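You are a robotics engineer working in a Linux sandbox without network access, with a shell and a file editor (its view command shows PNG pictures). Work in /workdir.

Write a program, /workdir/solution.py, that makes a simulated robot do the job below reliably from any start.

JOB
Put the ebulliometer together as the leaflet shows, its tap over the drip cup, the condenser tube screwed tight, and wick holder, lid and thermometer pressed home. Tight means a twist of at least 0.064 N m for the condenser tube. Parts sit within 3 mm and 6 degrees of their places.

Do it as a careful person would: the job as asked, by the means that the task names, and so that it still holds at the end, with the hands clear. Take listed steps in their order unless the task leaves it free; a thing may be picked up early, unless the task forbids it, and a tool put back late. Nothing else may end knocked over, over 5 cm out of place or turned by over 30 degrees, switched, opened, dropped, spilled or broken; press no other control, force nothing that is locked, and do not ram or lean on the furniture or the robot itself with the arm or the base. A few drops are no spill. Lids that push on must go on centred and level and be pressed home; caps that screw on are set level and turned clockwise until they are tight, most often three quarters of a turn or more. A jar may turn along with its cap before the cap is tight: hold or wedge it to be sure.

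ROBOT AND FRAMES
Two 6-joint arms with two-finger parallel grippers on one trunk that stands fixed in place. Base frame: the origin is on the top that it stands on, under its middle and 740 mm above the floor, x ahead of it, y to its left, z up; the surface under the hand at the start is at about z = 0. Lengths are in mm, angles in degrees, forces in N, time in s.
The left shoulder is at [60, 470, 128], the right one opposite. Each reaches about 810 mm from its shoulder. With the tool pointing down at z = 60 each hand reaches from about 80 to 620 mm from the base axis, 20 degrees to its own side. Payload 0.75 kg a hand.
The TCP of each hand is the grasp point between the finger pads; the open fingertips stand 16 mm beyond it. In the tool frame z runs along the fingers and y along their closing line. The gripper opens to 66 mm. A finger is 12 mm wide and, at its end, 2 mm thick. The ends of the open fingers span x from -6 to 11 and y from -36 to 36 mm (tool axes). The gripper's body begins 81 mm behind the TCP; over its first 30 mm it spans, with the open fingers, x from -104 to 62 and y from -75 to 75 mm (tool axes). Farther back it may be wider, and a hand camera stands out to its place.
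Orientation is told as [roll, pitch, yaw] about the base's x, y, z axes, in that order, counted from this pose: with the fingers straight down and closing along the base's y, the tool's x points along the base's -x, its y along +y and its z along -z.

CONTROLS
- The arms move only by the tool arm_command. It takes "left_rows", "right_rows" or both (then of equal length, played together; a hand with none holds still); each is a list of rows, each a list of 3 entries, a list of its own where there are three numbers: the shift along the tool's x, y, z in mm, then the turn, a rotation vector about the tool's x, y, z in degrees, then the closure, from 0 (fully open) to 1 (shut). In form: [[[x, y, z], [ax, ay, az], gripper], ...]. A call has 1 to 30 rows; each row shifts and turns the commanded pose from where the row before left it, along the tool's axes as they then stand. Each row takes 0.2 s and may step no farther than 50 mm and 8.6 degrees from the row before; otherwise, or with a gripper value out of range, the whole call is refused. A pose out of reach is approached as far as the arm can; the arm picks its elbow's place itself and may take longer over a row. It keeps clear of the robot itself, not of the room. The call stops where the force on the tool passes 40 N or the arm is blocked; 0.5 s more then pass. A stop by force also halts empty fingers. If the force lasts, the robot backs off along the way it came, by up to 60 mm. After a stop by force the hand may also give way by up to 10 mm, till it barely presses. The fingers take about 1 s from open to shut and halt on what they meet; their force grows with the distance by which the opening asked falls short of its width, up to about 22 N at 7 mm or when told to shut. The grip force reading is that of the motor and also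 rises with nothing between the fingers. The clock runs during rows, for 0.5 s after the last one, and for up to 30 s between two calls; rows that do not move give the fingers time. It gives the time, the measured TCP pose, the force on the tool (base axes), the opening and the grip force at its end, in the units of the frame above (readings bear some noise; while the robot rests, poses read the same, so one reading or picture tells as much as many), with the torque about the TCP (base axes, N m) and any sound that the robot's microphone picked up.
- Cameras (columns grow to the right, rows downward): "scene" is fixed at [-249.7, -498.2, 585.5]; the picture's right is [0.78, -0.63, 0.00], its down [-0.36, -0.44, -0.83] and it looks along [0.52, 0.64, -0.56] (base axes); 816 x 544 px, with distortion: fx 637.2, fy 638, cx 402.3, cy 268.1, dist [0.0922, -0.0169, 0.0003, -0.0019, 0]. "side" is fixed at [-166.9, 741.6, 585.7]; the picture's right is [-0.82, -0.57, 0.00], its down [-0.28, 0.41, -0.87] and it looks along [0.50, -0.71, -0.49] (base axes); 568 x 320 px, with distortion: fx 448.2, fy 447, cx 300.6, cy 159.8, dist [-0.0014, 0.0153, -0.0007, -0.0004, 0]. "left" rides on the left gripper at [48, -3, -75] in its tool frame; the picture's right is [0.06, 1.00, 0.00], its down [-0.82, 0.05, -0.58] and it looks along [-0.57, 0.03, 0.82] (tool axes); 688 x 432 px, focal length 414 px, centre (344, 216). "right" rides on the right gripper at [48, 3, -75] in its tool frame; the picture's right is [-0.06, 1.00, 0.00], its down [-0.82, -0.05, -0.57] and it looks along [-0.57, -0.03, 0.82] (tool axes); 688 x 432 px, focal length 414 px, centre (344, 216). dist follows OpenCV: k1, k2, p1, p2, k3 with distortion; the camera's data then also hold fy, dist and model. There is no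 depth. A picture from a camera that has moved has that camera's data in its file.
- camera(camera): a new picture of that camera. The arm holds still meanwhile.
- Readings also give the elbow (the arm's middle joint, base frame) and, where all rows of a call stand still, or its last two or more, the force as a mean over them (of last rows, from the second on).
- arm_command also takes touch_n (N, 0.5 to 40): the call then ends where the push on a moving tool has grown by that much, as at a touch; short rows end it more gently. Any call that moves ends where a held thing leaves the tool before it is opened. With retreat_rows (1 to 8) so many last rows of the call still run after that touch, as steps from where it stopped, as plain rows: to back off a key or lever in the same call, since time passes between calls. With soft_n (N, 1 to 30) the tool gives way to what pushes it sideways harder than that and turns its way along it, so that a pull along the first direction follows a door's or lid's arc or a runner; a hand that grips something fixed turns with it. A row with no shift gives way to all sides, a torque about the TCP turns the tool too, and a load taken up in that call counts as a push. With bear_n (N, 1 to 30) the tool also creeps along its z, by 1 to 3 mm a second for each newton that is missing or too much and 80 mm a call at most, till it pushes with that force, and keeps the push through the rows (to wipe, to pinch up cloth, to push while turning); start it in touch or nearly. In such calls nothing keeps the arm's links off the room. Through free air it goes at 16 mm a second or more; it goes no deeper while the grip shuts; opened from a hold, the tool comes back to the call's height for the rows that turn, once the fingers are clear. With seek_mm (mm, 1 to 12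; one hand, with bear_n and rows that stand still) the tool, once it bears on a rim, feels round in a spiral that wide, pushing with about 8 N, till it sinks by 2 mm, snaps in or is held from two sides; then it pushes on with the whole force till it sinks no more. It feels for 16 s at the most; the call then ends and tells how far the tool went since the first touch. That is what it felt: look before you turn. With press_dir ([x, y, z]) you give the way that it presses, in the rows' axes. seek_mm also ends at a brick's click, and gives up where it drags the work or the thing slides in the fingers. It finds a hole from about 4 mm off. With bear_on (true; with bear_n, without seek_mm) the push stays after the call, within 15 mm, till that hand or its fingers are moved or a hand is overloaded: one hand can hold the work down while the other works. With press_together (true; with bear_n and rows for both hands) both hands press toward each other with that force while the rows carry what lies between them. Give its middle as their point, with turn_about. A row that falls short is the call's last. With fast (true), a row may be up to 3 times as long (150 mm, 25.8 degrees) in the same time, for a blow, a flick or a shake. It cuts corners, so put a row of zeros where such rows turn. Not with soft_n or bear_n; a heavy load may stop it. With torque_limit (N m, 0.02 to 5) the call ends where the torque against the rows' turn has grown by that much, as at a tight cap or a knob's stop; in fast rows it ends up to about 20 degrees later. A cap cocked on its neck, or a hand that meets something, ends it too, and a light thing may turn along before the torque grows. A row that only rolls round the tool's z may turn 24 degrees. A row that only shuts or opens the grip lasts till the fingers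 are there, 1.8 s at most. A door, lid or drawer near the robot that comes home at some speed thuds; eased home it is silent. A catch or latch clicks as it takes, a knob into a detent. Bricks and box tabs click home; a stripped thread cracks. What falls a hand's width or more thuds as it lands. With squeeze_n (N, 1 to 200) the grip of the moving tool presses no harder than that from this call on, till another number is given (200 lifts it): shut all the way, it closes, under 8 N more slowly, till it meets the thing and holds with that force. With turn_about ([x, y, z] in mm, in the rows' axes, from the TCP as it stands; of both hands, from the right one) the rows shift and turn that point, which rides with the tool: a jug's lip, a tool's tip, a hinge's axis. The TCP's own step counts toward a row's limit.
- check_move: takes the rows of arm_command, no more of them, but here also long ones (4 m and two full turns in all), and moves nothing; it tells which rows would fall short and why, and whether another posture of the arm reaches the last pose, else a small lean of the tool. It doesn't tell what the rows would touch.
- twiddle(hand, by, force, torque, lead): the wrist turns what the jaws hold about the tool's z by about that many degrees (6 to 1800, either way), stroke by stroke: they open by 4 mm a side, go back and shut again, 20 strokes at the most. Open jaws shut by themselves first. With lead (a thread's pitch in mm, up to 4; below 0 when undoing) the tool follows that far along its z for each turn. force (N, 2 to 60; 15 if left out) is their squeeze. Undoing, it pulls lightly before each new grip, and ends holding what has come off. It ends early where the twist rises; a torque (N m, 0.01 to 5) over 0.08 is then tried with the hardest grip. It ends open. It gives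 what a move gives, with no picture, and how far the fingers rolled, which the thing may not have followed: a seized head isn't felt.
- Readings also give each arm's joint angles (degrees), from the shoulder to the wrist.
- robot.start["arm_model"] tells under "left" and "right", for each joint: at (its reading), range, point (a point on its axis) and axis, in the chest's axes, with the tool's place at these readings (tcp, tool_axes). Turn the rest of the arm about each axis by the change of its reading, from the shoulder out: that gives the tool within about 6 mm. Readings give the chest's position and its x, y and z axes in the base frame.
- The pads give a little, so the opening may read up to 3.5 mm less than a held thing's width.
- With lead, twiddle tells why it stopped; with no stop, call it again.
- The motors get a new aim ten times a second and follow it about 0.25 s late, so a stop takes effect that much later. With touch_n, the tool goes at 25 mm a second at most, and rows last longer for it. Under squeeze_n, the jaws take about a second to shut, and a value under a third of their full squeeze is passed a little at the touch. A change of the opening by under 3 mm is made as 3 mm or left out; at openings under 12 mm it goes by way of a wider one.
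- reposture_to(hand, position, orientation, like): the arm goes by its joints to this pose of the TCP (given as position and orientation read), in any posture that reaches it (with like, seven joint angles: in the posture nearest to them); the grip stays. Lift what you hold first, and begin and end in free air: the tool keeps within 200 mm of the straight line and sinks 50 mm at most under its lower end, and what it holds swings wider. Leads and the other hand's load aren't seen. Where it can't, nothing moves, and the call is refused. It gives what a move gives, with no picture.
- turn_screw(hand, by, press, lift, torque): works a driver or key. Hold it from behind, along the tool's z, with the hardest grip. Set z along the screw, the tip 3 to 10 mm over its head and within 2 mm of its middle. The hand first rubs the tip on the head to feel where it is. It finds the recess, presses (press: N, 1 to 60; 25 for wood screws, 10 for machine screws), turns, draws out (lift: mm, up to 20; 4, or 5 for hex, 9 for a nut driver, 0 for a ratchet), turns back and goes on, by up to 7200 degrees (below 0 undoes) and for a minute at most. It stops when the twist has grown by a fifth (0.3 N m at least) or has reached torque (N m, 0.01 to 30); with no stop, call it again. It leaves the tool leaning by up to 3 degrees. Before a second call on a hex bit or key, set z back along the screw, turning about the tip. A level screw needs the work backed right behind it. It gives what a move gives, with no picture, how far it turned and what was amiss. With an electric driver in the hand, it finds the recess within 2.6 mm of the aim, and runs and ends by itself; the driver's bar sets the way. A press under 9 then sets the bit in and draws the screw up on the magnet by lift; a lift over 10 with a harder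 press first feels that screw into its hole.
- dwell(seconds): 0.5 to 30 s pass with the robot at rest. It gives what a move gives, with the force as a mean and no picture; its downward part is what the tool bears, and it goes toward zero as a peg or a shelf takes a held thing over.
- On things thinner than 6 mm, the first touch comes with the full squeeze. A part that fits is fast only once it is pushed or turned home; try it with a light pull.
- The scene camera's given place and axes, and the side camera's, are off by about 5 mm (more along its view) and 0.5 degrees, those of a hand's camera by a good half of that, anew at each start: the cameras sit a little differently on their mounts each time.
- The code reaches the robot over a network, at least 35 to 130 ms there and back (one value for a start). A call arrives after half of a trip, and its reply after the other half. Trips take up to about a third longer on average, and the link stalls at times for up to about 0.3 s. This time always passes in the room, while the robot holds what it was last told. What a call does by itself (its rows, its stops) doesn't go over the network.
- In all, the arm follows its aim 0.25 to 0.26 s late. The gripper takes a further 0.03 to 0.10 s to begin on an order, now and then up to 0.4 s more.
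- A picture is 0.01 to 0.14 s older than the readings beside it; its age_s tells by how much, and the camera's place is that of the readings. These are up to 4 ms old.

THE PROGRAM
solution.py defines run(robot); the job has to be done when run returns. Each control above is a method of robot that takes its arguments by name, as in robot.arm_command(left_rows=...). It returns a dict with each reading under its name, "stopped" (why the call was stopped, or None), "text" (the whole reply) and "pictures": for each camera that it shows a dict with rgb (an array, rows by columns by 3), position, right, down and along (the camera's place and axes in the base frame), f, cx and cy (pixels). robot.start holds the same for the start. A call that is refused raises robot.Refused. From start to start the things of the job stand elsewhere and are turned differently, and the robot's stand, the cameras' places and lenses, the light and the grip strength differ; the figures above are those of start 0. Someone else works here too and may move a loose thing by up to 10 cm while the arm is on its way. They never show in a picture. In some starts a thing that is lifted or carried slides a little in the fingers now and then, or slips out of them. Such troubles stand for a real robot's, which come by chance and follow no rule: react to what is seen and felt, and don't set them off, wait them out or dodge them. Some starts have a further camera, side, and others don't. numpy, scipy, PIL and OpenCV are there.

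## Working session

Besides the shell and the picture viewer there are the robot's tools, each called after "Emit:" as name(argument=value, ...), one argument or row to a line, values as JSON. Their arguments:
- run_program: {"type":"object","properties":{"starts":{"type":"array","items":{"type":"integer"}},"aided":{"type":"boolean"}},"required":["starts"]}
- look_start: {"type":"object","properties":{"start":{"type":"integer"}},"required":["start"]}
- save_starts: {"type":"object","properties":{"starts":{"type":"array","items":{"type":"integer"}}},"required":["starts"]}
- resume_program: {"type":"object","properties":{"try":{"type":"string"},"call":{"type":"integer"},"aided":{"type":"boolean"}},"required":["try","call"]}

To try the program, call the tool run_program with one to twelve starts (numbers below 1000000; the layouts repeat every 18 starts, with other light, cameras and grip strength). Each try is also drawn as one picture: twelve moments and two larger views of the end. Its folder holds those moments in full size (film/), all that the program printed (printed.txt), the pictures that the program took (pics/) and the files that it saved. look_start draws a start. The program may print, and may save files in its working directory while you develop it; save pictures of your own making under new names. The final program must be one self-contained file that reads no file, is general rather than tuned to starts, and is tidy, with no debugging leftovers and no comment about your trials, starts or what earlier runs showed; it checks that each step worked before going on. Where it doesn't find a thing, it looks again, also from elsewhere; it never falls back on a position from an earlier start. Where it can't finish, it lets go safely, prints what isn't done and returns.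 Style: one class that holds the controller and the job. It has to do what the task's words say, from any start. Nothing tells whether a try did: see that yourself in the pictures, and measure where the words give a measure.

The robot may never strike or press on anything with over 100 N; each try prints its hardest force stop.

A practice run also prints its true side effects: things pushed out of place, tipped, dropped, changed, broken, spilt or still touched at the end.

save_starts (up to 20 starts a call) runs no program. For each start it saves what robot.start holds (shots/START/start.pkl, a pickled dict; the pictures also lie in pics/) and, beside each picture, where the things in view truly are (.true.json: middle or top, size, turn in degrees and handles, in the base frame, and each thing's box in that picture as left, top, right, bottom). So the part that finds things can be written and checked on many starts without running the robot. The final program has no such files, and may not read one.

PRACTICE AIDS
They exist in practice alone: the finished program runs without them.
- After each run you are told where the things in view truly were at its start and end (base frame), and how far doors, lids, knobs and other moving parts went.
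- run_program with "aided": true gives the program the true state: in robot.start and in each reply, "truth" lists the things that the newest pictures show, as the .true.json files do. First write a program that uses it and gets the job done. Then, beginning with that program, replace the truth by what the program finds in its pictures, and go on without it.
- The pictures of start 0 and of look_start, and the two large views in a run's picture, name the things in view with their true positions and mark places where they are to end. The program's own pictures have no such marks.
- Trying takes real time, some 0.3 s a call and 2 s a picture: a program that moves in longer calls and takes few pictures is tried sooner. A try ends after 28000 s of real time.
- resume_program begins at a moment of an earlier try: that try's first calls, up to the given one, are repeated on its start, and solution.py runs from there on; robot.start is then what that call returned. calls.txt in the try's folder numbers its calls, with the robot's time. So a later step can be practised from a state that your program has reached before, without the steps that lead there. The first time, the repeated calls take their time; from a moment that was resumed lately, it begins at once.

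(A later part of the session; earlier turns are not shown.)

```bash
cd /workdir && ls && wc -l src/*.py tools/*.py exp/*.py && cat build.sh && cat src/a_geometry.py src/b_shapes.py
```

```text
__pycache__
build.sh
exp
pics
runs
shots
solution.py
src
start0
tools
view
   182 src/a_geometry.py
   194 src/b_shapes.py
   166 src/c_pictures.py
   287 src/d_estimate.py
   218 src/e_motion.py
   436 src/f_skills.py
     4 src/z_run.py
    38 tools/armfit.py
    83 tools/ba.py
    16 tools/ba2.py
    33 tools/core.py
    10 tools/crop.py
    58 tools/dev.py
    12 tools/devlib.py
    74 tools/dimfit.py
    29 tools/kin.py
    16 tools/layouts.py
     9 tools/notes.py
     8 tools/ov.py
    19 tools/ovm.py
    64 tools/parts.py
    15 tools/plot.py
    19 tools/rect.py
    14 tools/sheet.py
    17 tools/stiff.py
    11 tools/t1.py
    19 tools/t2.py
    16 tools/t3.py
    10 tools/truth.py
   133 tools/vis.py
    23 tools/zoom.py
    36 exp/base.py
    41 exp/base2.py
    20 exp/e1.py
    10 exp/e2.py
    14 exp/e3.py
     7 exp/e4.py
     4 exp/full.py
  2365 total
#!/bin/bash
# build.sh [experiment file]
cd /workdir
if [ -n "$1" ]; then cat src/[a-y]_*.py tools/devlib.py tools/dev.py "$1" > solution.py; else cat src/[a-z]_*.py > solution.py; fi
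python3 -m py_compile solution.py
"""Assembles an ebulliometer with two arms.

The hand cameras find the parts by their edges. One Kalman filter keeps the poses of the parts
together with the errors of both arms, so that every picture also calibrates the arms. For each
part one hand carries it while the other hand watches it from the side.

Lengths are in mm, angles in radians, forces in N. A pose is a 4 x 4 matrix and a twist is a shift
followed by a rotation vector; most helpers also take whole stacks of them.
"""
from types import SimpleNamespace

import cv2
import numpy as np
from numpy import radians
from numpy.linalg import inv, norm, solve
from scipy.sparse.csgraph import shortest_path
from scipy.spatial.transform import Rotation


# ---------------------------------------------------------------- geometry

X, Y, Z = np.eye(3)


def pose(position=(0, 0, 0), axes=np.eye(3)):
    position, axes = np.asarray(position, float), np.asarray(axes, float)
    result = np.zeros(np.broadcast_shapes(position.shape[:-1], axes.shape[:-2]) + (4, 4))
    result[..., :3, :3], result[..., :3, 3], result[..., 3, 3] = axes, position, 1
    return result


def shift(x=0, y=0, z=0):
    return pose(np.stack(np.broadcast_arrays(x, y, z), -1))


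def spin(axis, angle):
    """The pose that is turned about coordinate axis 0, 1 or 2."""
    i, j = (axis + 1) % 3, (axis + 2) % 3
    result = pose(np.zeros(np.shape(angle) + (3,)))
    result[..., i, i] = result[..., j, j] = np.cos(angle)
    result[..., j, i], result[..., i, j] = np.sin(angle), -np.sin(angle)
    return result


def twist(vector):
    vector = np.asarray(vector, float)
    return pose(vector[..., :3], Rotation.from_rotvec(vector[..., 3:]).as_matrix())


def untwist(frame):
    return np.concatenate([frame[..., :3, 3], Rotation.from_matrix(frame[..., :3, :3]).as_rotvec()], -1)


def adjoint(frame):
    """The matrix that takes small twists from a frame to its parent."""
    axes = frame[:3, :3]
    return np.block([[axes, np.cross(frame[:3, 3], axes.T).T], [np.zeros((3, 3)), axes]])


def turned(frame, vectors):
    return vectors @ frame[..., :3, :3].swapaxes(-1, -2)


def placed(frame, points):
    return turned(frame, points) + frame[..., None, :3, 3]


def unit(vectors):
    return vectors / np.maximum(norm(vectors, axis=-1, keepdims=True), 1e-12)


def spread(across, up=None, tilt=0.0, yaw=None):
    """The covariance of a twist from its deviations in mm and degrees."""
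    up, yaw = across if up is None else up, tilt if yaw is None else yaw
    return np.diag(np.r_[across, across, up, radians([tilt, tilt, yaw])] ** 2)


# ---------------------------------------------------------------- arms

SIDE = {"left": -1, "right": 1}
OTHER = {"left": "right", "right": "left"}
SHOULDER = {hand: np.array([60.0, -470.0 * side, 128.0]) for hand, side in SIDE.items()}
UPPER_ARM, UPPER_BEND, FOREARM, HAND_LENGTH = 305.85, radians(11.23), 300.0, 199.7
DOWN = spin(1, np.pi)
OPEN = 66.0
PAD = shift(3, 0, 8)
JOINT_STIFFNESS = 1000 * np.array([95, 310, 300, 55, 125, 50])
JOINT_RANGE = radians([(-100, 130), (-90, 66), (28, 165), (-140, 140), (12, 122), (-168, 168)])
JOINT_PLAY = radians([0.13, 0.5, 0.1, 0, 0, 0])
PARKED = radians([0, -35, 95, 0, 110, 0])
MOUNT = {hand: pose([47.5, 2.8 * side, -75.5], Rotation.from_matrix(
    [[-0.0597 * side, -0.8166, -0.5741], [0.9982, -0.0487 * side, -0.0344 * side], [0, -0.5751, 0.818]]
).as_matrix()) for hand, side in SIDE.items()}


def link_frames(hand, joints):
    """The frames of upper arm, forearm and tool."""
    side = SIDE[hand]
    q1, q2, q3, q4, q5, q6 = np.moveaxis(joints, -1, 0)
    upper = pose(SHOULDER[hand]) @ spin(2, side * q1) @ spin(1, q2 + UPPER_BEND)
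    fore = upper @ shift(z=UPPER_ARM) @ spin(1, q3 - UPPER_BEND - np.pi / 2)
    wrist = fore @ shift(FOREARM) @ spin(0, side * q4) @ spin(1, q5) @ spin(0, side * q6)
    return upper, fore, wrist @ spin(1, np.pi / 2) @ shift(z=HAND_LENGTH)


def solve_joints(hand, tool):
    """The joints for a tool pose, elbow up; NaN where it is out of reach."""
    side = SIDE[hand]
    x, y, z = np.moveaxis(tool[..., :3, 3] - HAND_LENGTH * tool[..., :3, 2] - SHOULDER[hand], -1, 0)
    span = np.sqrt(x * x + y * y + z * z)
    heading, rise = np.arctan2(y, x), np.arcsin(z / span)
    with np.errstate(invalid="ignore"):
        upper = np.arccos((UPPER_ARM ** 2 + span ** 2 - FOREARM ** 2) / (2 * UPPER_ARM * span)) + rise
        fore = np.arccos((FOREARM ** 2 + span ** 2 - UPPER_ARM ** 2) / (2 * FOREARM * span)) - rise
    wrist = spin(1, -fore) @ spin(2, -heading) @ tool @ spin(1, -np.pi / 2)
    return np.stack([side * heading, np.pi / 2 - upper - UPPER_BEND, fore + upper + UPPER_BEND,
                     side * np.arctan2(wrist[..., 1, 0], -wrist[..., 2, 0]),
                     np.arccos(wrist[..., 0, 0].clip(-1, 1)),
                     side * np.arctan2(wrist[..., 0, 1], wrist[..., 0, 2])], -1)


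def joint_margin(joints):
    """How far the joints keep from their limits, a straight elbow and a straight wrist."""
    return np.nan_to_num(np.minimum(joints - JOINT_RANGE[:, 0], JOINT_RANGE[:, 1] - joints), nan=-9).min(-1)


def pointing(heading, lean):
    """The tool pointing down, leaning toward the heading with its camera behind."""
    return spin(2, heading) @ spin(1, -lean) @ DOWN


def grips(tips, leans, headings):
    """Tool poses that hold an upright axis between the pads, with the fingertips at this height."""
    return (shift(z=tips + 7.8 * np.cos(leans) + 5.2 * np.sin(leans)) @ pointing(headings, leans) @ inv(PAD))


def true_frames(hand, joints, error):
    """Upper arm, forearm, tool and camera where they truly are. The error of an arm is a twist of
    its base, six joint offsets, a twist that drifts with the posture and a twist of the camera."""
    base = pose(SHOULDER[hand]) @ twist(error[..., :6]) @ pose(-SHOULDER[hand])
    upper, fore, tool = link_frames(hand, joints + error[..., 6:12])
    tool = base @ tool @ twist(error[..., 12:18])
    return base @ upper, base @ fore, tool, tool @ MOUNT[hand] @ twist(error[..., 18:])


def true_joints(hand, tool, error):
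    """The joint readings at which the tool truly has this pose."""
    base = pose(SHOULDER[hand]) @ twist(error[:6]) @ pose(-SHOULDER[hand])
    return solve_joints(hand, inv(base) @ tool @ inv(twist(error[12:18]))) - error[6:12]


def error_slopes(hand, joints, error):
    """How tool and camera twist, each in its own frame, with each entry of the arm's error."""
    frames = true_frames(hand, joints, error + np.vstack([np.zeros(24), 1e-5 * np.eye(24)]))
    return [untwist(inv(frame[0]) @ frame[1:]).T / 1e-5 for frame in frames[2:]]


# Balls (x, y, z, radius) that cover the links; those of a finger count y from its inner face.
FINGER_BALLS = np.array([(x, radius, z, radius) for z, radius, row in [
    (13, 3, (-1, 3, 7)), (7, 4, (-2, 7)), (0, 5.5, (-3, 7)), (-10, 7.5, (-4, 7)), (-24, 11, (-6, 7)),
    (-42, 15, (-8, 6)), (-64, 19, (-5, 5))] for x in row])
HAND_BALLS = np.array([(x, y, -99, 20) for x in (-8, 8) for y in (-57, -30, 0, 30, 57)] + [
    (0, 0, -130, 35), (0, 0, -165, 35), (0, 0, -200, 38), (-45, 0, -115, 28), (-78, 0, -113, 30),
    (48, 0, -86, 17), (32, 0, -108, 18)], float)
FOREARM_BALLS = np.array([(x, 0, 0, 38) for x in range(0, 300, 50)], float)
UPPER_BALLS = np.array([(-20, 0, z, 50) for z in (130, 190, 250)], float)
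FIXED_BALLS = np.array([(60, 470, 20, 95), (60, -470, 20, 95), (0, 0, 5, 52), (0, 0, 30, 52), (0, 0, 70, 42)]
                       + [(-0.33 * z, 0, 105 + z, 30) for z in range(0, 600, 30)], float)


def moved_balls(frame, balls):
    centres = placed(frame, balls[:, :3])
    return np.concatenate([centres, np.broadcast_to(balls[:, 3:], centres.shape[:-1] + (1,))], -1)


def arm_balls(frames, gap):
    finger = FINGER_BALLS + [0, gap / 2, 0, 0]
    hand = np.vstack([finger, finger * [1, -1, 1, 1], HAND_BALLS])
    return np.concatenate([moved_balls(frame, balls)
                           for frame, balls in zip(frames, (UPPER_BALLS, FOREARM_BALLS, hand))], -2)


# ---------------------------------------------------------------- shapes
# An edge is a row of samples (point, direction, radius). With a radius, the point lies on the axis
# of a cylinder and the sample stands for one side of its outline.

def ring(radius, z, at=(0, 0), gap=0.0):
    count = int(12 + 1.3 * radius)
    angle = gap - np.pi / 2 + (np.arange(count) + 0.5) / count * 2 * (np.pi - gap)
    cos, sin, zero = np.cos(angle), np.sin(angle), np.zeros(count)
    return np.c_[at[0] + radius * cos, at[1] + radius * sin, z + zero, -sin, cos, zero, zero]


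def line(start, end, radius=0.0, step=4.0):
    start, end = np.array(start, float), np.array(end, float)
    count = int(norm(end - start) / step) + 2
    points = start + (np.arange(count)[:, None] + 0.5) / count * (end - start)
    return np.c_[points, np.tile([*unit(end - start), radius], (count, 1))]


def rod(start, end, radius):
    return np.vstack([line(start, end, radius), line(start, end, -radius)])


def wall(radius, bottom, top, at=(0, 0)):
    return rod([*at, bottom], [*at, top], radius)


def outline(corners, radius=0.0, step=6.0):
    return np.vstack([line(a, b, radius, step) for a, b in zip(corners, [*corners[1:], corners[0]])])


def rectangle(half_x, low_y, high_y, z):
    return [(-half_x, low_y, z), (half_x, low_y, z), (half_x, high_y, z), (-half_x, high_y, z)]


def pipe(outer, bottom, top, inner=-1.0, at=(0, 0), gap=0.0):
    """An upright solid of revolution; gap is the half angle of a slot that faces -y."""
    return (*at, inner, outer, bottom, top, gap)


def block(low, high, *cuts):
    """A box as planes (normal, offset), less what further planes cut off."""
    return np.vstack([np.c_[np.eye(3), high], -np.c_[np.eye(3), low], *cuts])


def shape(edges, pipes=(), blocks=(), round_=True):
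    samples = np.vstack(edges)
    ends = [samples[:, :3]] + [[(x, y, z0), (x, y, z1)] for x, y, _, _, z0, z1, _ in pipes]
    points = np.vstack(ends)
    centre = (points.min(0) + points.max(0)) / 2
    balls = [(x, y, z, 1.1 * outer) for x, y, _, outer, bottom, top, _ in pipes
             for z in np.linspace(bottom, top, 2 * int((top - bottom) / max(outer, 8)) + 3)[1::2]]
    balls += [(*(planes[:3, 3] - planes[3:6, 3]) / 2, norm(planes[:3, 3] + planes[3:6, 3]) / 2) for planes in blocks]
    return SimpleNamespace(edges=edges, samples=samples, pipes=pipes, blocks=blocks, balls=np.array(balls), round=round_,
                           centre=centre, radius=norm(points - centre, axis=1).max() + 5, height=points[:, 2].max())


def finger_shape(gap):
    edges = [((8.15, 0, 15.8), (-1.6, 0, 15.8)), ((-1.6, 0, 15.8), (-22.7, 5.8, -42)),
             ((8.15, 1.9, 15.8), (14.6, 15.8, -16))]
    return shape([line(*((np.array(edge) + [0, gap / 2, 0]) * [1, side, 1]), step=2)
                  for edge in edges for side in (1, -1)])


# The origin of a part is the bottom of its axis; slot, tap and the foot's small ring lie toward -y.
SLOT = radians(17.7)
SMALL_RING, BRASS_PORT, STEEL_PORT = (0, -62), (-13, 0), (19, 0)
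SHAPES = {
    "foot": shape(
        [outline(rectangle(58.4, -88.4, 48.4, 9.2), 6.4), ring(23.55, 26.1), ring(20.75, 23.4), ring(24.65, 14.8),
         ring(20.6, 23, SMALL_RING), ring(16.9, 20.2, SMALL_RING), ring(20.2, 14.7, SMALL_RING),
         outline(rectangle(6, -33.8, -24.8, 25.6), step=4)],
        [pipe(24.6, 14, 21, 20.8), pipe(23.5, 21, 23.4, 20.8), pipe(23.5, 23.4, 26, 22.1),
         pipe(20.2, 14, 20.2, 17, SMALL_RING), pipe(20.6, 20.2, 23, 19.3, SMALL_RING)],
        [block((-63, -93, 0), (63, 53, 13)), block((-6, -33.8, 13), (6, -24.8, 25.6))], False),
    "rack": shape(
        [outline(rectangle(95, -25, 25, 34)), outline(rectangle(95.3, -25.3, 25.3, 4.5))]
        + [line((x, y, 4), (x, y, 34)) for x in (-95, 95) for y in (-25, 25)],
        blocks=[block((-95, -25, 0), (95, 25, 34))], round_=False),
    "leaflet": shape(
        [outline([(-210, -95.5, 0), (210, -95.5, 0), (210, 57.5, 263), (-210, 57.5, 263)], step=12)],
        blocks=[block((-210, -95, 0), (210, 96, 265), (0, -0.866, 0.5, 82))], round_=False),
    "lamp": shape(
        [ring(19, 17.1), ring(16, 21.9), ring(9.3, 21.7), ring(9.6, 33.8), ring(6.45, 33.9), ring(5.6, 32),
         ring(18.7, 0), wall(18.9, 2, 17), wall(9.35, 22, 34)],
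        [pipe(18.7, 0, 17), pipe(16, 17, 21.7), pipe(9.3, 21.7, 32, 5.6), pipe(9.3, 32, 33.8, 6.5)]),
    "cup": shape(
        [ring(16.45, 37.9), ring(14.4, 38), ring(14.4, 0), wall(16, 8, 38)],
        [pipe(14.4, 0, 4), pipe(16, 4, 37.9, 14.4)]),
    "wick": shape(
        [ring(9.3, 20.4), ring(9.1, 11.1), ring(2.9, 27.9), ring(4.5, 0), wall(9.1, 11.4, 20), wall(2.9, 21, 28),
         wall(4.5, 1, 11)],
        [pipe(4.5, 0, 11.1), pipe(9.1, 11.1, 20.4), pipe(2.9, 20.4, 27.9)]),
    "chimney": shape(
        [ring(radius, z, gap=SLOT) for radius in (28.7, 26) for z in (0, 74.5)] + [wall(28.55, 0, 74.5)]
        + [line(foot, foot + 74.5 * Z) for radius in (28.7, 26) for side in (1, -1)
           for foot in [radius * np.array([side * np.sin(SLOT), -np.cos(SLOT), 0])]],
        [pipe(28.55, 0, 74.5, 26, gap=SLOT)], round_=False),
    "boiler": shape(
        [ring(29.3, 69.5), ring(27.5, 72.9), ring(29.15, 17), ring(21, 0), wall(29.1, 17, 69.3), wall(25, 5, 15),
         ring(9.5, 86.7, BRASS_PORT), ring(6.6, 86.9, BRASS_PORT), ring(9.4, 72.7, BRASS_PORT),
         ring(8.25, 92.7, STEEL_PORT), ring(5.6, 92.9, STEEL_PORT), ring(8.05, 72.7, STEEL_PORT),
         wall(9.35, 73, 87, BRASS_PORT), wall(8.05, 73, 93, STEEL_PORT),
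         rod((0, -30, 11.4), (0, -54, 11.4), 4.5), rod((-10, -58.2, 28), (10, -58.2, 28), 2.5)],
        [pipe(21, 0, 4), pipe(25, 4, 17), pipe(29.1, 17, 69.5), pipe(27.5, 69.5, 72.7),
         pipe(9.35, 72.7, 86.7, 6.6, BRASS_PORT), pipe(8.05, 72.7, 92.7, 5.6, STEEL_PORT)],
        [block((-3, -62, 8), (3, -25, 14)), block((-12, -60, 26), (12, -56.5, 30))], False),
    "tube": shape(
        [ring(11.25, 26.4), ring(11, 12.6), ring(4.85, 102.5), ring(5, 0), wall(11.3, 12.6, 26), wall(4.8, 27, 102),
         wall(5, 1, 12)],
        [pipe(5, 0, 12.6), pipe(11, 12.6, 26.4), pipe(4.8, 26.4, 102.5)]),
    "jacket": shape(
        [ring(18, 62.2), ring(14.7, 62.2), ring(17.95, 0), wall(17.85, 0, 62)],
        [pipe(17.85, 0, 3, 5.5), pipe(17.85, 3, 62.2, 14.7)]),
    "lid": shape(
        [ring(21.5, 12.9), ring(5.65, 13), ring(21.3, 0), wall(21.4, 0, 12.9)],
        [pipe(21.3, 0, 12.9, 5.7)]),
    "thermometer": shape(
        [ring(7.7, 32.6), ring(7.4, 18.4), ring(3.6, 177), wall(7.5, 18.4, 32.6), wall(3.8, 33, 176), wall(3.5, 2, 18)],
        [pipe(3.5, 0, 18.4), pipe(7.4, 18.4, 32.6), pipe(3.7, 32.6, 177)]),
}


def step(base, seat, entry, arrival, tips, width, squeeze=200, press=False, rest=0.0):
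    """How a part goes on its base. It is brought to the arrival first, its fit begins at the height of
    entry, and it is let go at that of rest, all from its seat. The fingertips take it at the height
    of tips, where it has this width."""
    return SimpleNamespace(base=base, seat=shift(*seat), entry=entry, arrival=shift(*arrival), tips=tips, width=width,
                           squeeze=squeeze, press=press, rest=rest)


STEPS = {
    "lamp": step("foot", (0, 0, 14.7), 11.4, (0, 0, 40), 24.5, 18.6),
    "cup": step("foot", (*SMALL_RING, 14.7), 8.3, (0, 0, 45), 18, 32, squeeze=12),
    "wick": step("lamp", (0, 0, 23), 11.1, (0, 0, 40), 12.5, 18.3, press=True),
    "chimney": step("foot", (0, 0, 15), 11.4, (0, 0, 85), 48, 57.3),
    "boiler": step("chimney", (0, 0, 57.1), 17, (0, 0, 50), 46, 58.4),
    "tube": step("boiler", (*BRASS_PORT, 74.6), 12.6, (0, 0, 40), 65, 9.6, rest=4.6),
    "jacket": step("tube", (0, 0, 26.3), 76.1, (0, 0, 108), 36, 35.8),
    "lid": step("jacket", (0, 0, 54.3), 14, (0, 0, 58), 2.5, 43, press=True),
    "thermometer": step("boiler", (*STEEL_PORT, 74.6), 18.4, (30, 0, 35), 112, 7, press=True),
}


def edge_points(samples, eye):
    """Where the edge samples lie for an eye at this place."""
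    points, directions, radius = samples[:, :3], samples[:, 3:6], samples[:, 6:]
    toward = eye - points
    toward -= (toward * directions).sum(1, keepdims=True) * directions
    ratio = np.minimum(abs(radius) / np.maximum(norm(toward, axis=1, keepdims=True), 1e-9), 1)
    toward = unit(toward)
    return points + radius * np.sqrt(1 - ratio ** 2) * np.cross(directions, toward) + abs(radius) * ratio * toward


def hidden_by_shape(form, points, eye, skin=0.25):
    """Which points the solids of a shape hide from the eye."""
    sight = eye - points + 1e-9
    hidden = np.zeros(len(points), bool)
    for x, y, inner, outer, bottom, top, gap in form.pipes:
        start, way = points[:, :2] - (x, y), sight[:, :2]
        a, b = (way * way).sum(1), (start * way).sum(1)
        root = np.sqrt(np.maximum(b * b - a * ((start * start).sum(1) - (outer - skin) ** 2), 0))
        faces = (np.array([[bottom + skin], [top - skin]]) - points[:, 2]) / sight[:, 2]
        enter = np.maximum((-b - root) / a, faces.min(0)).clip(0)
        leave = np.minimum((-b + root) / a, faces.max(0)).clip(None, 1)
        for along in (enter, leave):
            u, v = (start + along[:, None] * way).T
            hidden |= (leave > enter) & (np.hypot(u, v) > inner + skin) & (np.arctan2(abs(u), -v) >= 1.03 * gap)
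    for planes in form.blocks:
        rate = sight @ planes[:, :3].T
        along = (planes[:, 3] - skin - points @ planes[:, :3].T) / rate
        hidden |= np.where(rate > 0, along, 1).min(1) > np.where(rate < 0, along, 0).max(1)
    return hidden


def hidden_by_balls(balls, points, eye):
    """Which balls (columns) hide which points (rows) from the eye."""
    sight, centres = points - eye, balls[:, :3] - eye
    squares = (sight * sight).sum(1, keepdims=True)
    products = sight @ centres.T
    along = (products / squares).clip(0, 1)
    return (centres * centres).sum(1) - 2 * along * products + along * along * squares < balls[:, 3] ** 2


def distance_to_shape(form, points):
    distance = np.full(points.shape[:-1], np.inf)
    for x, y, _, outer, bottom, top, _ in form.pipes:
        aside = np.hypot(points[..., 0] - x, points[..., 1] - y) - outer
        above = np.maximum(points[..., 2] - top, bottom - points[..., 2])
        distance = np.minimum(distance, np.hypot(aside.clip(0), above.clip(0)) + np.maximum(aside, above).clip(None, 0))
    for planes in form.blocks:
        distance = np.minimum(distance, (points @ planes[:, :3].T - planes[:, 3]).max(-1))
    return distance
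```

```bash
cd /workdir && cat src/c_pictures.py src/d_estimate.py
```

```text
# ---------------------------------------------------------------- pictures

DIRECTIONS = 12
OPPONENT = np.array([[1 / 3, 1 / 3, 1 / 3], [1.5, -1.5, 0], [0.5, 0.5, -1]], np.float32)
FINGER_HULL = np.array([(8.15, 0, 15.8), (-1.6, 0, 15.8), (8.15, 2, 15.8), (-33, 8.5, -70), (15, 17, -17),
                        (19, 45, -45), (-20, 90, -75)])


def make_view(picture, hand, joints, gaps):
    """A picture with its edge pixels and, for each edge direction, the distance to the next one."""
    rgb = picture["rgb"].astype(np.float32)
    smooth = cv2.GaussianBlur(rgb, (0, 0), 0.7)
    shades = np.log(cv2.GaussianBlur(rgb, (0, 0), 1.0) + 24) @ OPPONENT.T
    dx, dy = cv2.Sobel(shades, -1, 1, 0, scale=1 / 8), cv2.Sobel(shades, -1, 0, 1, scale=1 / 8)
    xx, xy, yy = (dx * dx).sum(2), (dx * dy).sum(2), (dy * dy).sum(2)
    normal, strength = np.arctan2(2 * xy, xx - yy) / 2, np.sqrt((xx + yy + np.hypot(xx - yy, 2 * xy)) / 2)
    strength *= 100 / max(0.01, 3 * np.median(strength))
    edges = cv2.Canny((strength * np.cos(normal)).astype(np.int16), (strength * np.sin(normal)).astype(np.int16),
                      100, 160, L2gradient=True) > 0
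    rows, columns = np.nonzero(edges)
    normal = normal[edges]
    distance = np.ones((DIRECTIONS,) + edges.shape, np.uint8)
    for index, layer in enumerate(distance):
        alike = np.cos(2 * (normal - index * np.pi / DIRECTIONS)) > np.cos(radians(40))
        layer[rows[alike], columns[alike]] = 0
        layer[:] = (4 * cv2.distanceTransform(layer, cv2.DIST_L2, 3)).clip(0, 255)
    return SimpleNamespace(
        hand=hand, joints=joints, gaps=gaps, colour=smooth @ OPPONENT.T, distance=distance,
        edge_pixels=np.c_[columns, rows], edge_normals=normal, free=np.pad(np.ones(np.subtract(edges.shape, 8), bool), 4),
        focal=picture["f"], centre=np.array([picture["cx"], picture["cy"]]) - 0.5)


def project(view, points):
    return points[..., :2] / np.maximum(points[..., 2:], 1e-3) * view.focal + view.centre


def pixel_index(view, pixels):
    height, width = view.free.shape
    return (pixels[..., 1] + 0.5).clip(0, height - 1).astype(int), (pixels[..., 0] + 0.5).clip(0, width - 1).astype(int)


def mask_fingers(view, mount):
    mask = np.zeros(view.free.shape, np.uint8)
    for side in (1, -1):
        corners = (FINGER_HULL + [0, view.gaps[view.hand] / 2, 0]) * [1, side, 1]
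        cv2.fillConvexPoly(mask, cv2.convexHull(project(view, placed(inv(mount), corners)).astype(np.int32)), 1)
    view.free &= cv2.dilate(mask, np.ones((15, 15))) == 0


def image_normals(points, directions):
    along = directions[..., :2] * points[..., 2:] - points[..., :2] * directions[..., 2:]
    return along[..., ::-1] * [-1, 1]


def edge_support(view, frames, points, directions, tolerance, unseen=0.3):
    """For each pose in the camera's frame, the share of the edge points that lie on like edges."""
    points, directions = placed(frames, points), turned(frames, directions)
    normals = image_normals(points, directions)
    layer = np.rint(np.arctan2(normals[..., 1], normals[..., 0]) * DIRECTIONS / np.pi).astype(int) % DIRECTIONS
    index = pixel_index(view, project(view, points))
    support = np.exp(-0.5 * (np.arange(256) / 4 / tolerance) ** 2)[view.distance[(layer, *index)]]
    return np.where(view.free[index], support, unseen).mean(-1)


def edge_slopes(view, frame, points, directions):
    """Pixels and normals of edge points, and how they move along those with a twist of the thing."""
    seen = placed(frame, points)
    normals = unit(image_normals(seen, turned(frame, directions)))
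    scaled = normals * view.focal / seen[:, 2:]
    slopes = np.c_[scaled, -(scaled * seen[:, :2]).sum(1) / seen[:, 2]] @ frame[:3, :3]
    return project(view, seen), normals, np.c_[slopes, np.cross(points, slopes)]


def edge_offsets(view, pixels, normals, tolerance):
    """How far along its normal the picture's edge lies from each pixel, and how surely."""
    reach = np.ceil(3 * tolerance) + 1
    steps = np.arange(-reach, reach + 0.1, 0.5)
    profile = 0
    for aside in (-1.2, 0, 1.2):
        grid = (pixels + aside * normals[:, ::-1] * [1, -1])[:, None] + steps[:, None] * normals[:, None]
        profile = profile + cv2.remap(view.colour, grid.astype(np.float32), None, cv2.INTER_CUBIC,
                                      borderMode=cv2.BORDER_REPLICATE) / 3
    slope = norm(profile[:, 2:] - profile[:, :-2], axis=2)
    before, peak, after = slope[:, :-2], slope[:, 1:-1], slope[:, 2:]
    offsets = steps[2:-2] + (0.25 * (before - after) / np.minimum(before - 2 * peak + after, -1e-6)).clip(-0.5, 0.5)
    contrast = (peak / (profile[:, 2:-2, 0] + 24)) ** 2
    weights = (peak > before) & (peak >= after)
    weights = weights * contrast / (contrast + 0.03 ** 2) * np.exp(-0.5 * (offsets / tolerance) ** 2)
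    total = weights.sum(1)
    return (weights * offsets).sum(1) / (total + 1e-9), total / (total + 0.15) * np.minimum(3 * weights.max(1), 1)


def search_twists(view, frame, points, directions, prior, rng):
    """The few twists of a thing that lay its edges best on the picture's, by annealed sampling."""
    chosen = rng.permutation(len(points))[:120]
    points, directions = points[chosen], directions[chosen]
    root = np.linalg.cholesky(prior + 1e-12 * np.eye(6))
    slopes = edge_slopes(view, frame, points, directions)[2] @ root
    metric = slopes.T @ slopes / len(slopes)
    sizes = np.sqrt(np.linalg.eigvalsh(metric).clip(0))
    if sizes.max() < 0.7:
        return np.zeros((1, 6))
    count = int(np.clip(30 * np.prod(1 + sizes / 2), 120, 2400))
    trials = np.vstack([np.zeros(6), 1.3 * rng.normal(size=(count, 6))])
    for tolerance in [value for value in (6, 4, 2.7, 1.8, 1.3) if value < 2 + sizes.max()]:
        merit = edge_support(view, frame @ twist(trials @ root.T), points, directions, tolerance)
        best = trials[np.argsort(0.004 * (trials * trials).sum(1) - merit)[:count // 12 + 10]]
        jitter = np.linalg.cholesky(inv(metric / (0.35 * tolerance) ** 2 + 4 * np.eye(6)))
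        trials = np.vstack([best, best.repeat(5, 0) + rng.normal(size=(5 * len(best), 6)) @ jitter.T])
    distinct = []
    for trial in best:
        if all((trial - other) @ metric @ (trial - other) > 2 for other in distinct):
            distinct.append(trial)
    return np.array(distinct[:3]) @ root.T


def fit_edges(view, frame, points, directions, prior, start):
    """Refines a twist of a thing. Gives it with its support and the picture's information on it."""
    for tolerance in (2, 1.5, 1.2, 1, 1):
        pixels, normals, slopes = edge_slopes(view, frame @ twist(start), points, directions)
        offsets, weights = edge_offsets(view, pixels, normals, tolerance)
        slopes[:, :3] = slopes[:, :3] @ twist(start)[:3, :3].T
        weighted = slopes.T * weights * 4 / (1 + weights.sum() / 40)
        information, pull = weighted @ slopes, weighted @ (offsets + slopes @ start)
        start = prior @ solve(np.eye(6) + information @ prior, pull)
    return SimpleNamespace(twist=start, information=information, pull=pull, count=len(points),
                           support=edge_support(view, frame @ twist(start), points, directions, 1.2))


def guess_poses(view, camera, form, rest, rng, count=5000):
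    """Poses on the table at which level edges of a thing, resting so, lie on the picture's edges."""
    above = placed(inv(rest), np.array([[0, 0, 1e4]]))[0]
    points, directions = edge_points(form.samples, above), form.samples[:, 3:6]
    shown = ~hidden_by_shape(form, points, above)
    points, directions = placed(rest, points[shown]), turned(rest, directions[shown])
    shown = abs(directions[:, 2]) < 0.95
    points, directions = points[shown], directions[shown]
    edges = rng.choice(np.flatnonzero(view.free[pixel_index(view, view.edge_pixels)]), count)
    samples = rng.choice(np.flatnonzero(abs(directions[:, 2]) < 0.3), count)
    ends = []
    for step in (0, 1):
        angle = view.edge_normals[edges]
        pixels = view.edge_pixels[edges] + step * np.c_[-np.sin(angle), np.cos(angle)]
        rays = turned(camera, np.c_[(pixels - view.centre) / view.focal, np.ones(count)])
        ends.append(camera[:3, 3] + rays * (points[samples, 2:] - camera[2, 3]) / np.minimum(rays[:, 2:], -0.01))
    dx, dy, _ = (ends[1] - ends[0]).T
    yaw = np.arctan2(dy, dx) - np.arctan2(directions[samples, 1], directions[samples, 0]) + np.pi * rng.integers(2, size=count)
    poses = pose(ends[0]) @ spin(2, yaw) @ pose(-points[samples])
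    poses = poses[(abs(poses[:, :2, 3] - (330, 0)) < (400, 750)).all(1)]
    if not len(poses):
        return []
    chosen = rng.permutation(len(points))[:64]
    points, directions = points[chosen], directions[chosen]
    for tolerance in (3.5, 2.5, 1.8, 1.3):
        support = edge_support(view, inv(camera) @ poses, points, directions, tolerance)
        best = np.argsort(-support)[:120]
        found, support = poses[best], support[best]
        jitter = tolerance * np.array([0.5, 0.5, 0, 0, 0, 1 / form.radius]) * rng.normal(size=(4 * len(best), 6))
        poses = np.concatenate([found, found.repeat(4, 0) @ twist(jitter)])
    guesses = []
    for value, guess in zip(support, found):
        if all(norm(guess[:3, 3] - other[:3, 3]) > 15 for _, other in guesses):
            guesses.append((value, guess))
    return [(value, guess @ rest) for value, guess in guesses[:3]]


# ---------------------------------------------------------------- the job

ARM_DOUBT = np.r_[7, 7, 5, radians([0.2, 0.2, 0.3, 0.7, 0.7, 0.7, 1.5, 2.5, 2.5]),
                  0.5, 0.5, 0.5, radians([0.12, 0.12, 0.12]), 3, 3, 3, radians([0.3, 0.3, 0.3])]
SLOTS = {"left": slice(0, 24), "right": slice(24, 48),
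         **{name: slice(48 + 6 * index, 54 + 6 * index) for index, name in enumerate(SHAPES)}}
RACKED = ("tube", "thermometer", "wick")
RACK_DEPTH = {"tube": 22, "thermometer": 16, "wick": 23}
SEARCH_ORDER = ("foot", "rack", "leaflet", "boiler", "chimney", "cup", "jacket", "lamp", "lid", *RACKED)
GOOD_SUPPORT = 0.5
WALL = 700.0
LIFT = 45.0
NUDGES = [(0, 0), (0, 0), (1.2, 0), (-0.6, 1), (-0.6, -1)]
COLLAR, COLLAR_GAP, PITCH, TIGHT, SLOT_PLAY = shift(z=31.5), 32.0, 1.5, 0.15, radians(7)
LEANS, HEADINGS = radians(np.arange(0, 80, 15)), radians(np.arange(0, 360, 15))
WAYS_BACK = np.array([(0, 0, -55), (48, 0, -22)], float)
# Where a hand stands to see the table: heading from its shoulder toward the middle, reach and
# height of the tool, its own heading from there, and its lean.
SWEEP = [(-20, 190, 300, 0, 0), (10, 190, 300, 5, 5), (38, 190, 300, 0, 0), (62, 190, 300, 0, 10),
         (85, 200, 300, 0, -5), (80, 400, 290, -60, 0), (62, 420, 280, 15, -5), (42, 400, 300, 60, -10),
         (25, 340, 320, 40, 15)]


class Assembler:
    def __init__(self, robot):
        self.robot = robot
        self.reading = robot.start
        self.rng = np.random.default_rng(0)
        self.error = {hand: np.zeros(24) for hand in SIDE}
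        self.posture = {hand: self.joints(hand) for hand in SIDE}
        self.poses = {}  # in the base frame, or in the tool frame of the hand that holds the thing
        self.holder = {}
        self.built = ["foot"]
        self.open_view = {}
        self.lost = set()
        self.origin = {}  # where each part was picked up
        self.turn = np.eye(4)  # how the part in hand is to be turned on its seat
        self.snapped = False
        self.closure = {hand: 0.0 for hand in SIDE}
        self.lead = {hand: np.zeros(6) for hand in SIDE}  # how far the commanded joints are ahead of the real ones
        self.cov = np.diag(np.r_[ARM_DOUBT, ARM_DOUBT, np.zeros(6 * len(SHAPES))] ** 2)

    # ------------------------------------------------------------ what is known

    def joints(self, hand):
        axes = Rotation.from_euler("xyz", self.reading[hand + "_orientation"], degrees=True).as_matrix()
        return solve_joints(hand, pose(self.reading[hand + "_position"], axes) @ DOWN)

    def gap(self, hand):
        return self.reading[hand + "_finger_gap"]

    def frames(self, hand, joints=None):
        return true_frames(hand, self.joints(hand) if joints is None else joints, self.error[hand])

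    def tool(self, hand):
        return self.frames(hand)[2]

    def where(self, name, joints=None):
        hand = self.holder.get(name)
        if hand is None:
            return self.poses[name]
        return self.frames(hand, joints and joints[hand])[2] @ self.poses[name]

    def slopes(self, name, joints=None):
        """How a thing twists, in its own frame, with each entry of the filter's state."""
        slopes = np.zeros((6, len(self.cov)))
        slopes[:, SLOTS[name]] = np.eye(6)
        hand = self.holder.get(name)
        if hand:
            slopes[:, SLOTS[hand]] = adjoint(inv(self.poses[name])) @ error_slopes(
                hand, joints[hand] if joints else self.joints(hand), self.error[hand])[0]
        return slopes

    def assume(self, name, frame, doubt, on=None):
        """Starts the estimate of a thing anew; it shares the uncertainty of the thing it is on."""
        self.poses[name] = frame
        self.holder.pop(name, None)
        slopes = np.zeros((6, len(self.cov)))
        if on:
            slopes[:, SLOTS[on]] = adjoint(inv(frame) @ self.poses[on])
        self.rebase(name, slopes, doubt)

    def rebase(self, name, slopes, doubt):
        slot = SLOTS[name]
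        self.cov[slot] = slopes @ self.cov
        self.cov[:, slot] = self.cov @ slopes.T
        self.cov[slot, slot] += doubt

    def hand_over(self, name, hand):
        """From now on a thing rides with this hand or, with None, stays where it is."""
        self.drift({side: self.joints(side) for side in SIDE})
        frame, slopes = self.where(name), self.slopes(name)
        self.holder.pop(name, None)
        if hand:
            self.holder[name] = hand
            frame = inv(self.tool(hand)) @ frame
            slopes[:, SLOTS[hand]] -= adjoint(inv(frame)) @ error_slopes(hand, self.joints(hand), self.error[hand])[0]
        self.poses[name] = frame
        self.rebase(name, slopes, 0)

    def unsettle(self, names, doubt, centre=np.eye(4)):
        """Allows for a common move of these things about a frame that is given in the first one's."""
        slopes = np.zeros((len(self.cov), 6))
        for name in names:
            slopes[SLOTS[name]] = adjoint(inv(self.where(name)) @ self.where(names[0]) @ centre)
        self.cov = self.cov + slopes @ doubt @ slopes.T

    def drift(self, joints):
        """The part of an arm's error that belongs to its posture fades as the arm moves."""
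        for hand in SIDE:
            keep = np.exp(-norm(joints[hand] - self.posture[hand]) / 0.8)
            index = SLOTS[hand].start + np.arange(12, 18)
            self.error[hand][12:18] *= keep
            self.cov[index] *= keep
            self.cov[:, index] *= keep
            self.cov[index, index] += (1 - keep ** 2) * ARM_DOUBT[12:18] ** 2
        self.posture = joints

    def absorb(self, slopes, fit, floor):
        gain = self.cov @ slopes.T @ inv(np.eye(6) + fit.information @ (slopes @ self.cov @ slopes.T + floor))
        self.cov = self.cov - gain @ fit.information @ slopes @ self.cov
        self.cov = (self.cov + self.cov.T) / 2
        step = gain @ fit.pull
        self.error = {hand: error + step[SLOTS[hand]] for hand, error in self.error.items()}
        self.poses = {name: frame @ twist(step[SLOTS[name]]) for name, frame in self.poses.items()}

    def belief(self):
        return self.cov.copy(), {hand: error.copy() for hand, error in self.error.items()}, dict(self.poses), self.posture

    def restore(self, belief):
        self.cov, self.error, self.poses, self.posture = belief
        self.cov, self.error, self.poses, self.posture = self.belief()

    # ------------------------------------------------------------ seeing

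    def add_view(self, picture, hand):
        view = make_view(picture, hand, {side: self.joints(side) for side in SIDE}, {side: self.gap(side) for side in SIDE})
        if view.gaps[hand] > OPEN - 2:
            self.observe_fingers(view)
            self.open_view[hand] = view
        mask_fingers(view, MOUNT[hand] @ twist(self.error[hand][18:]))
        return view

    def observe_fingers(self, view):
        """The open fingers show how the camera sits on the hand."""
        frame = inv(MOUNT[view.hand] @ twist(self.error[view.hand][18:]))
        samples = finger_shape(view.gaps[view.hand]).samples
        samples = samples[view.free[pixel_index(view, project(view, placed(frame, samples[:, :3])))]]
        slopes = np.zeros((6, len(self.cov)))
        slopes[:, SLOTS[view.hand]][:, 18:] = -adjoint(inv(frame))
        floor = spread(0.7, tilt=0.4)
        fit = self.best_fit(view, frame, lambda _: (samples[:, :3], samples[:, 3:6]), slopes @ self.cov @ slopes.T + floor)
        if fit and fit.support > GOOD_SUPPORT:
            self.absorb(slopes, fit, floor)

    def visible_edges(self, view, name, frame):
        """Points and directions of the edges that show when a thing has this pose before the camera."""
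        form, other = SHAPES[name], OTHER[view.hand]
        eye = inv(frame)[:3, 3]
        points = edge_points(form.samples, eye)
        seen = placed(frame, points)
        index = np.flatnonzero((seen[:, 2] > 25) & view.free[pixel_index(view, project(view, seen))])
        if len(index):
            index = index[~hidden_by_shape(form, points[index], eye)]
            camera = self.frames(view.hand, view.joints[view.hand])[3]
            world = placed(camera, seen)
            balls = np.vstack([FIXED_BALLS, arm_balls(self.frames(other, view.joints[other]), view.gaps[other])])
            index = index[~hidden_by_balls(balls, world[index], camera[:3, 3]).any(1)]
            for blocker in self.poses.keys() - {name}:
                local, solid = inv(self.where(blocker, view.joints)), SHAPES[blocker]
                targets, source = placed(local, world[index]), (local @ camera)[:3, 3]
                if hidden_by_balls(np.array([[*solid.centre, solid.radius]]), targets, source).any():
                    index = index[~hidden_by_shape(solid, targets, source)]
        return points[index], form.samples[index, 3:6]

    def best_fit(self, view, frame, edges_at, prior):
        points, directions = edges_at(frame)
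        if len(points) < 14:
            return None
        fits = []
        starts = search_twists(view, frame, points, directions, prior, self.rng)
        if starts.any():
            points, directions = edges_at(frame @ twist(starts[0]))
        if len(points) < 14:
            return None
        for start in starts:
            fit = fit_edges(view, frame, points, directions, prior, start)
            fit.merit = fit.support - 0.004 * fit.twist @ solve(prior + 1e-12 * np.eye(6), fit.twist)
            fits.append(fit)
        return max(fits, key=lambda fit: fit.merit)

    def sighting(self, view, name):
        """The pose of a thing before the camera, its slopes and the error that any one picture leaves."""
        frame = inv(self.frames(view.hand, view.joints[view.hand])[3]) @ self.where(name, view.joints)
        centre = placed(frame, SHAPES[name].centre[None])[0]
        if norm(centre) > 900 or (abs(centre[:2]) > (0.85, 0.55) * centre[2:] + 1.3 * SHAPES[name].radius).any():
            return None
        slopes = self.slopes(name, view.joints)
        slopes[:, SLOTS[view.hand]] -= adjoint(inv(frame)) @ error_slopes(
            view.hand, view.joints[view.hand], self.error[view.hand])[1]
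        sight = np.r_[centre @ frame[:3, :3], 0, 0, 0]
        floor = spread(0.1 + 0.0005 * norm(centre), tilt=0.25) * (25 if name == "leaflet" else 1)
        return frame, slopes, floor + np.outer(sight, sight) * 0.006 ** 2

    def observe(self, view, name):
        """Fits a thing to a picture and, if it fits, corrects all that is known. Gives the fit, or
        None where too little of the thing shows."""
        self.drift(view.joints)
        sighting = self.sighting(view, name)
        if sighting is None:
            return None
        frame, slopes, floor = sighting
        fit = self.best_fit(view, frame, lambda at: self.visible_edges(view, name, at), slopes @ self.cov @ slopes.T + floor)
        if fit and fit.support > GOOD_SUPPORT:
            self.absorb(slopes, fit, floor)
        return fit

    def foresee(self, view, name):
        """Narrows the uncertainty as a picture that is yet to be taken would."""
        sighting = self.sighting(view, name)
        if sighting:
            frame, slopes, floor = sighting
            points, directions = self.visible_edges(view, name, frame)
            if len(points) > 25:
                rates = edge_slopes(view, frame, points, directions)[2]
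                self.absorb(slopes, SimpleNamespace(information=rates.T @ rates / (1 + len(points) / 150), pull=np.zeros(6)), floor)

    def observe_all(self, view):
        names = sorted(self.poses, key=lambda name: np.trace(self.cov[SLOTS[name], SLOTS[name]]))
        return {name: self.observe(view, name) for name in names}

    def evidence(self, name, views):
        """How well the pictures bear out the assumed pose of a thing; they refine it on the way."""
        total = 0.0
        for view in views:
            fit = self.observe(view, name)
            if fit:
                total += (fit.support - GOOD_SUPPORT) * min(1.0, 2.5 * fit.count / len(SHAPES[name].samples))
            if total < -0.2:
                break
        return total

    def best_yaw(self, view, name, frame):
        camera = self.frames(view.hand, view.joints[view.hand])[3]
        options = frame @ spin(2, radians(np.arange(0, 360, 8)))
        support = []
        for option in inv(camera) @ options:
            points, directions = self.visible_edges(view, name, option)
            support.append(edge_support(view, option, points, directions, 1.8) if len(points) else 0)
        return options[np.argmax(support)]

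    def choose(self, name, trials, doubt, on=None):
        """Tries poses of a thing, each on its list of pictures, and keeps the one that is borne out best."""
        before, best, most = self.belief(), None, 0.15
        for frame, views in trials:
            self.assume(name, frame, doubt, on)
            total = self.evidence(name, views)
            if total > most:
                best, most = self.belief(), total
            self.restore(before)
            if most > 0.8:
                break
        if best:
            self.restore(best)
        return best is not None

    def find(self, name, views):
        """Looks for a thing anywhere on the table."""
        self.poses.pop(name, None)
        if name in RACKED and "rack" in self.poses:
            holes = [self.poses["rack"] @ shift(x, 0, RACK_DEPTH[name]) for x in (-65, 0, 65)]
            filled = [self.where(other) for other in RACKED if other in self.poses]
            return self.choose(name, [(hole, views) for hole in holes if all(norm(hole - other) > 30 for other in filled)],
                               spread(0.5, 0.4, 0.4, 0), "rack")
        guesses = [(support, frame, view) for view in views for support, frame in guess_poses(
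            view, self.frames(view.hand, view.joints[view.hand])[3], SHAPES[name], np.eye(4), self.rng)
            if not self.taken(frame)]
        guesses.sort(key=lambda guess: -guess[0])
        trials = ((self.best_yaw(view, name, frame) if name in ("foot", "chimney", "boiler") else frame,
                   [view] + [other for other in views if other is not view]) for _, frame, view in guesses[:8])
        return self.choose(name, trials, spread(15, 0.05, 0.05, 0 if SHAPES[name].round else 6))

    def taken(self, frame):
        """Whether a known thing stands at this place."""
        return any(distance_to_shape(SHAPES[name], placed(inv(self.where(name)), frame[None, :3, 3] + 14 * Z))[0] < 0
                   for name in self.poses)
```

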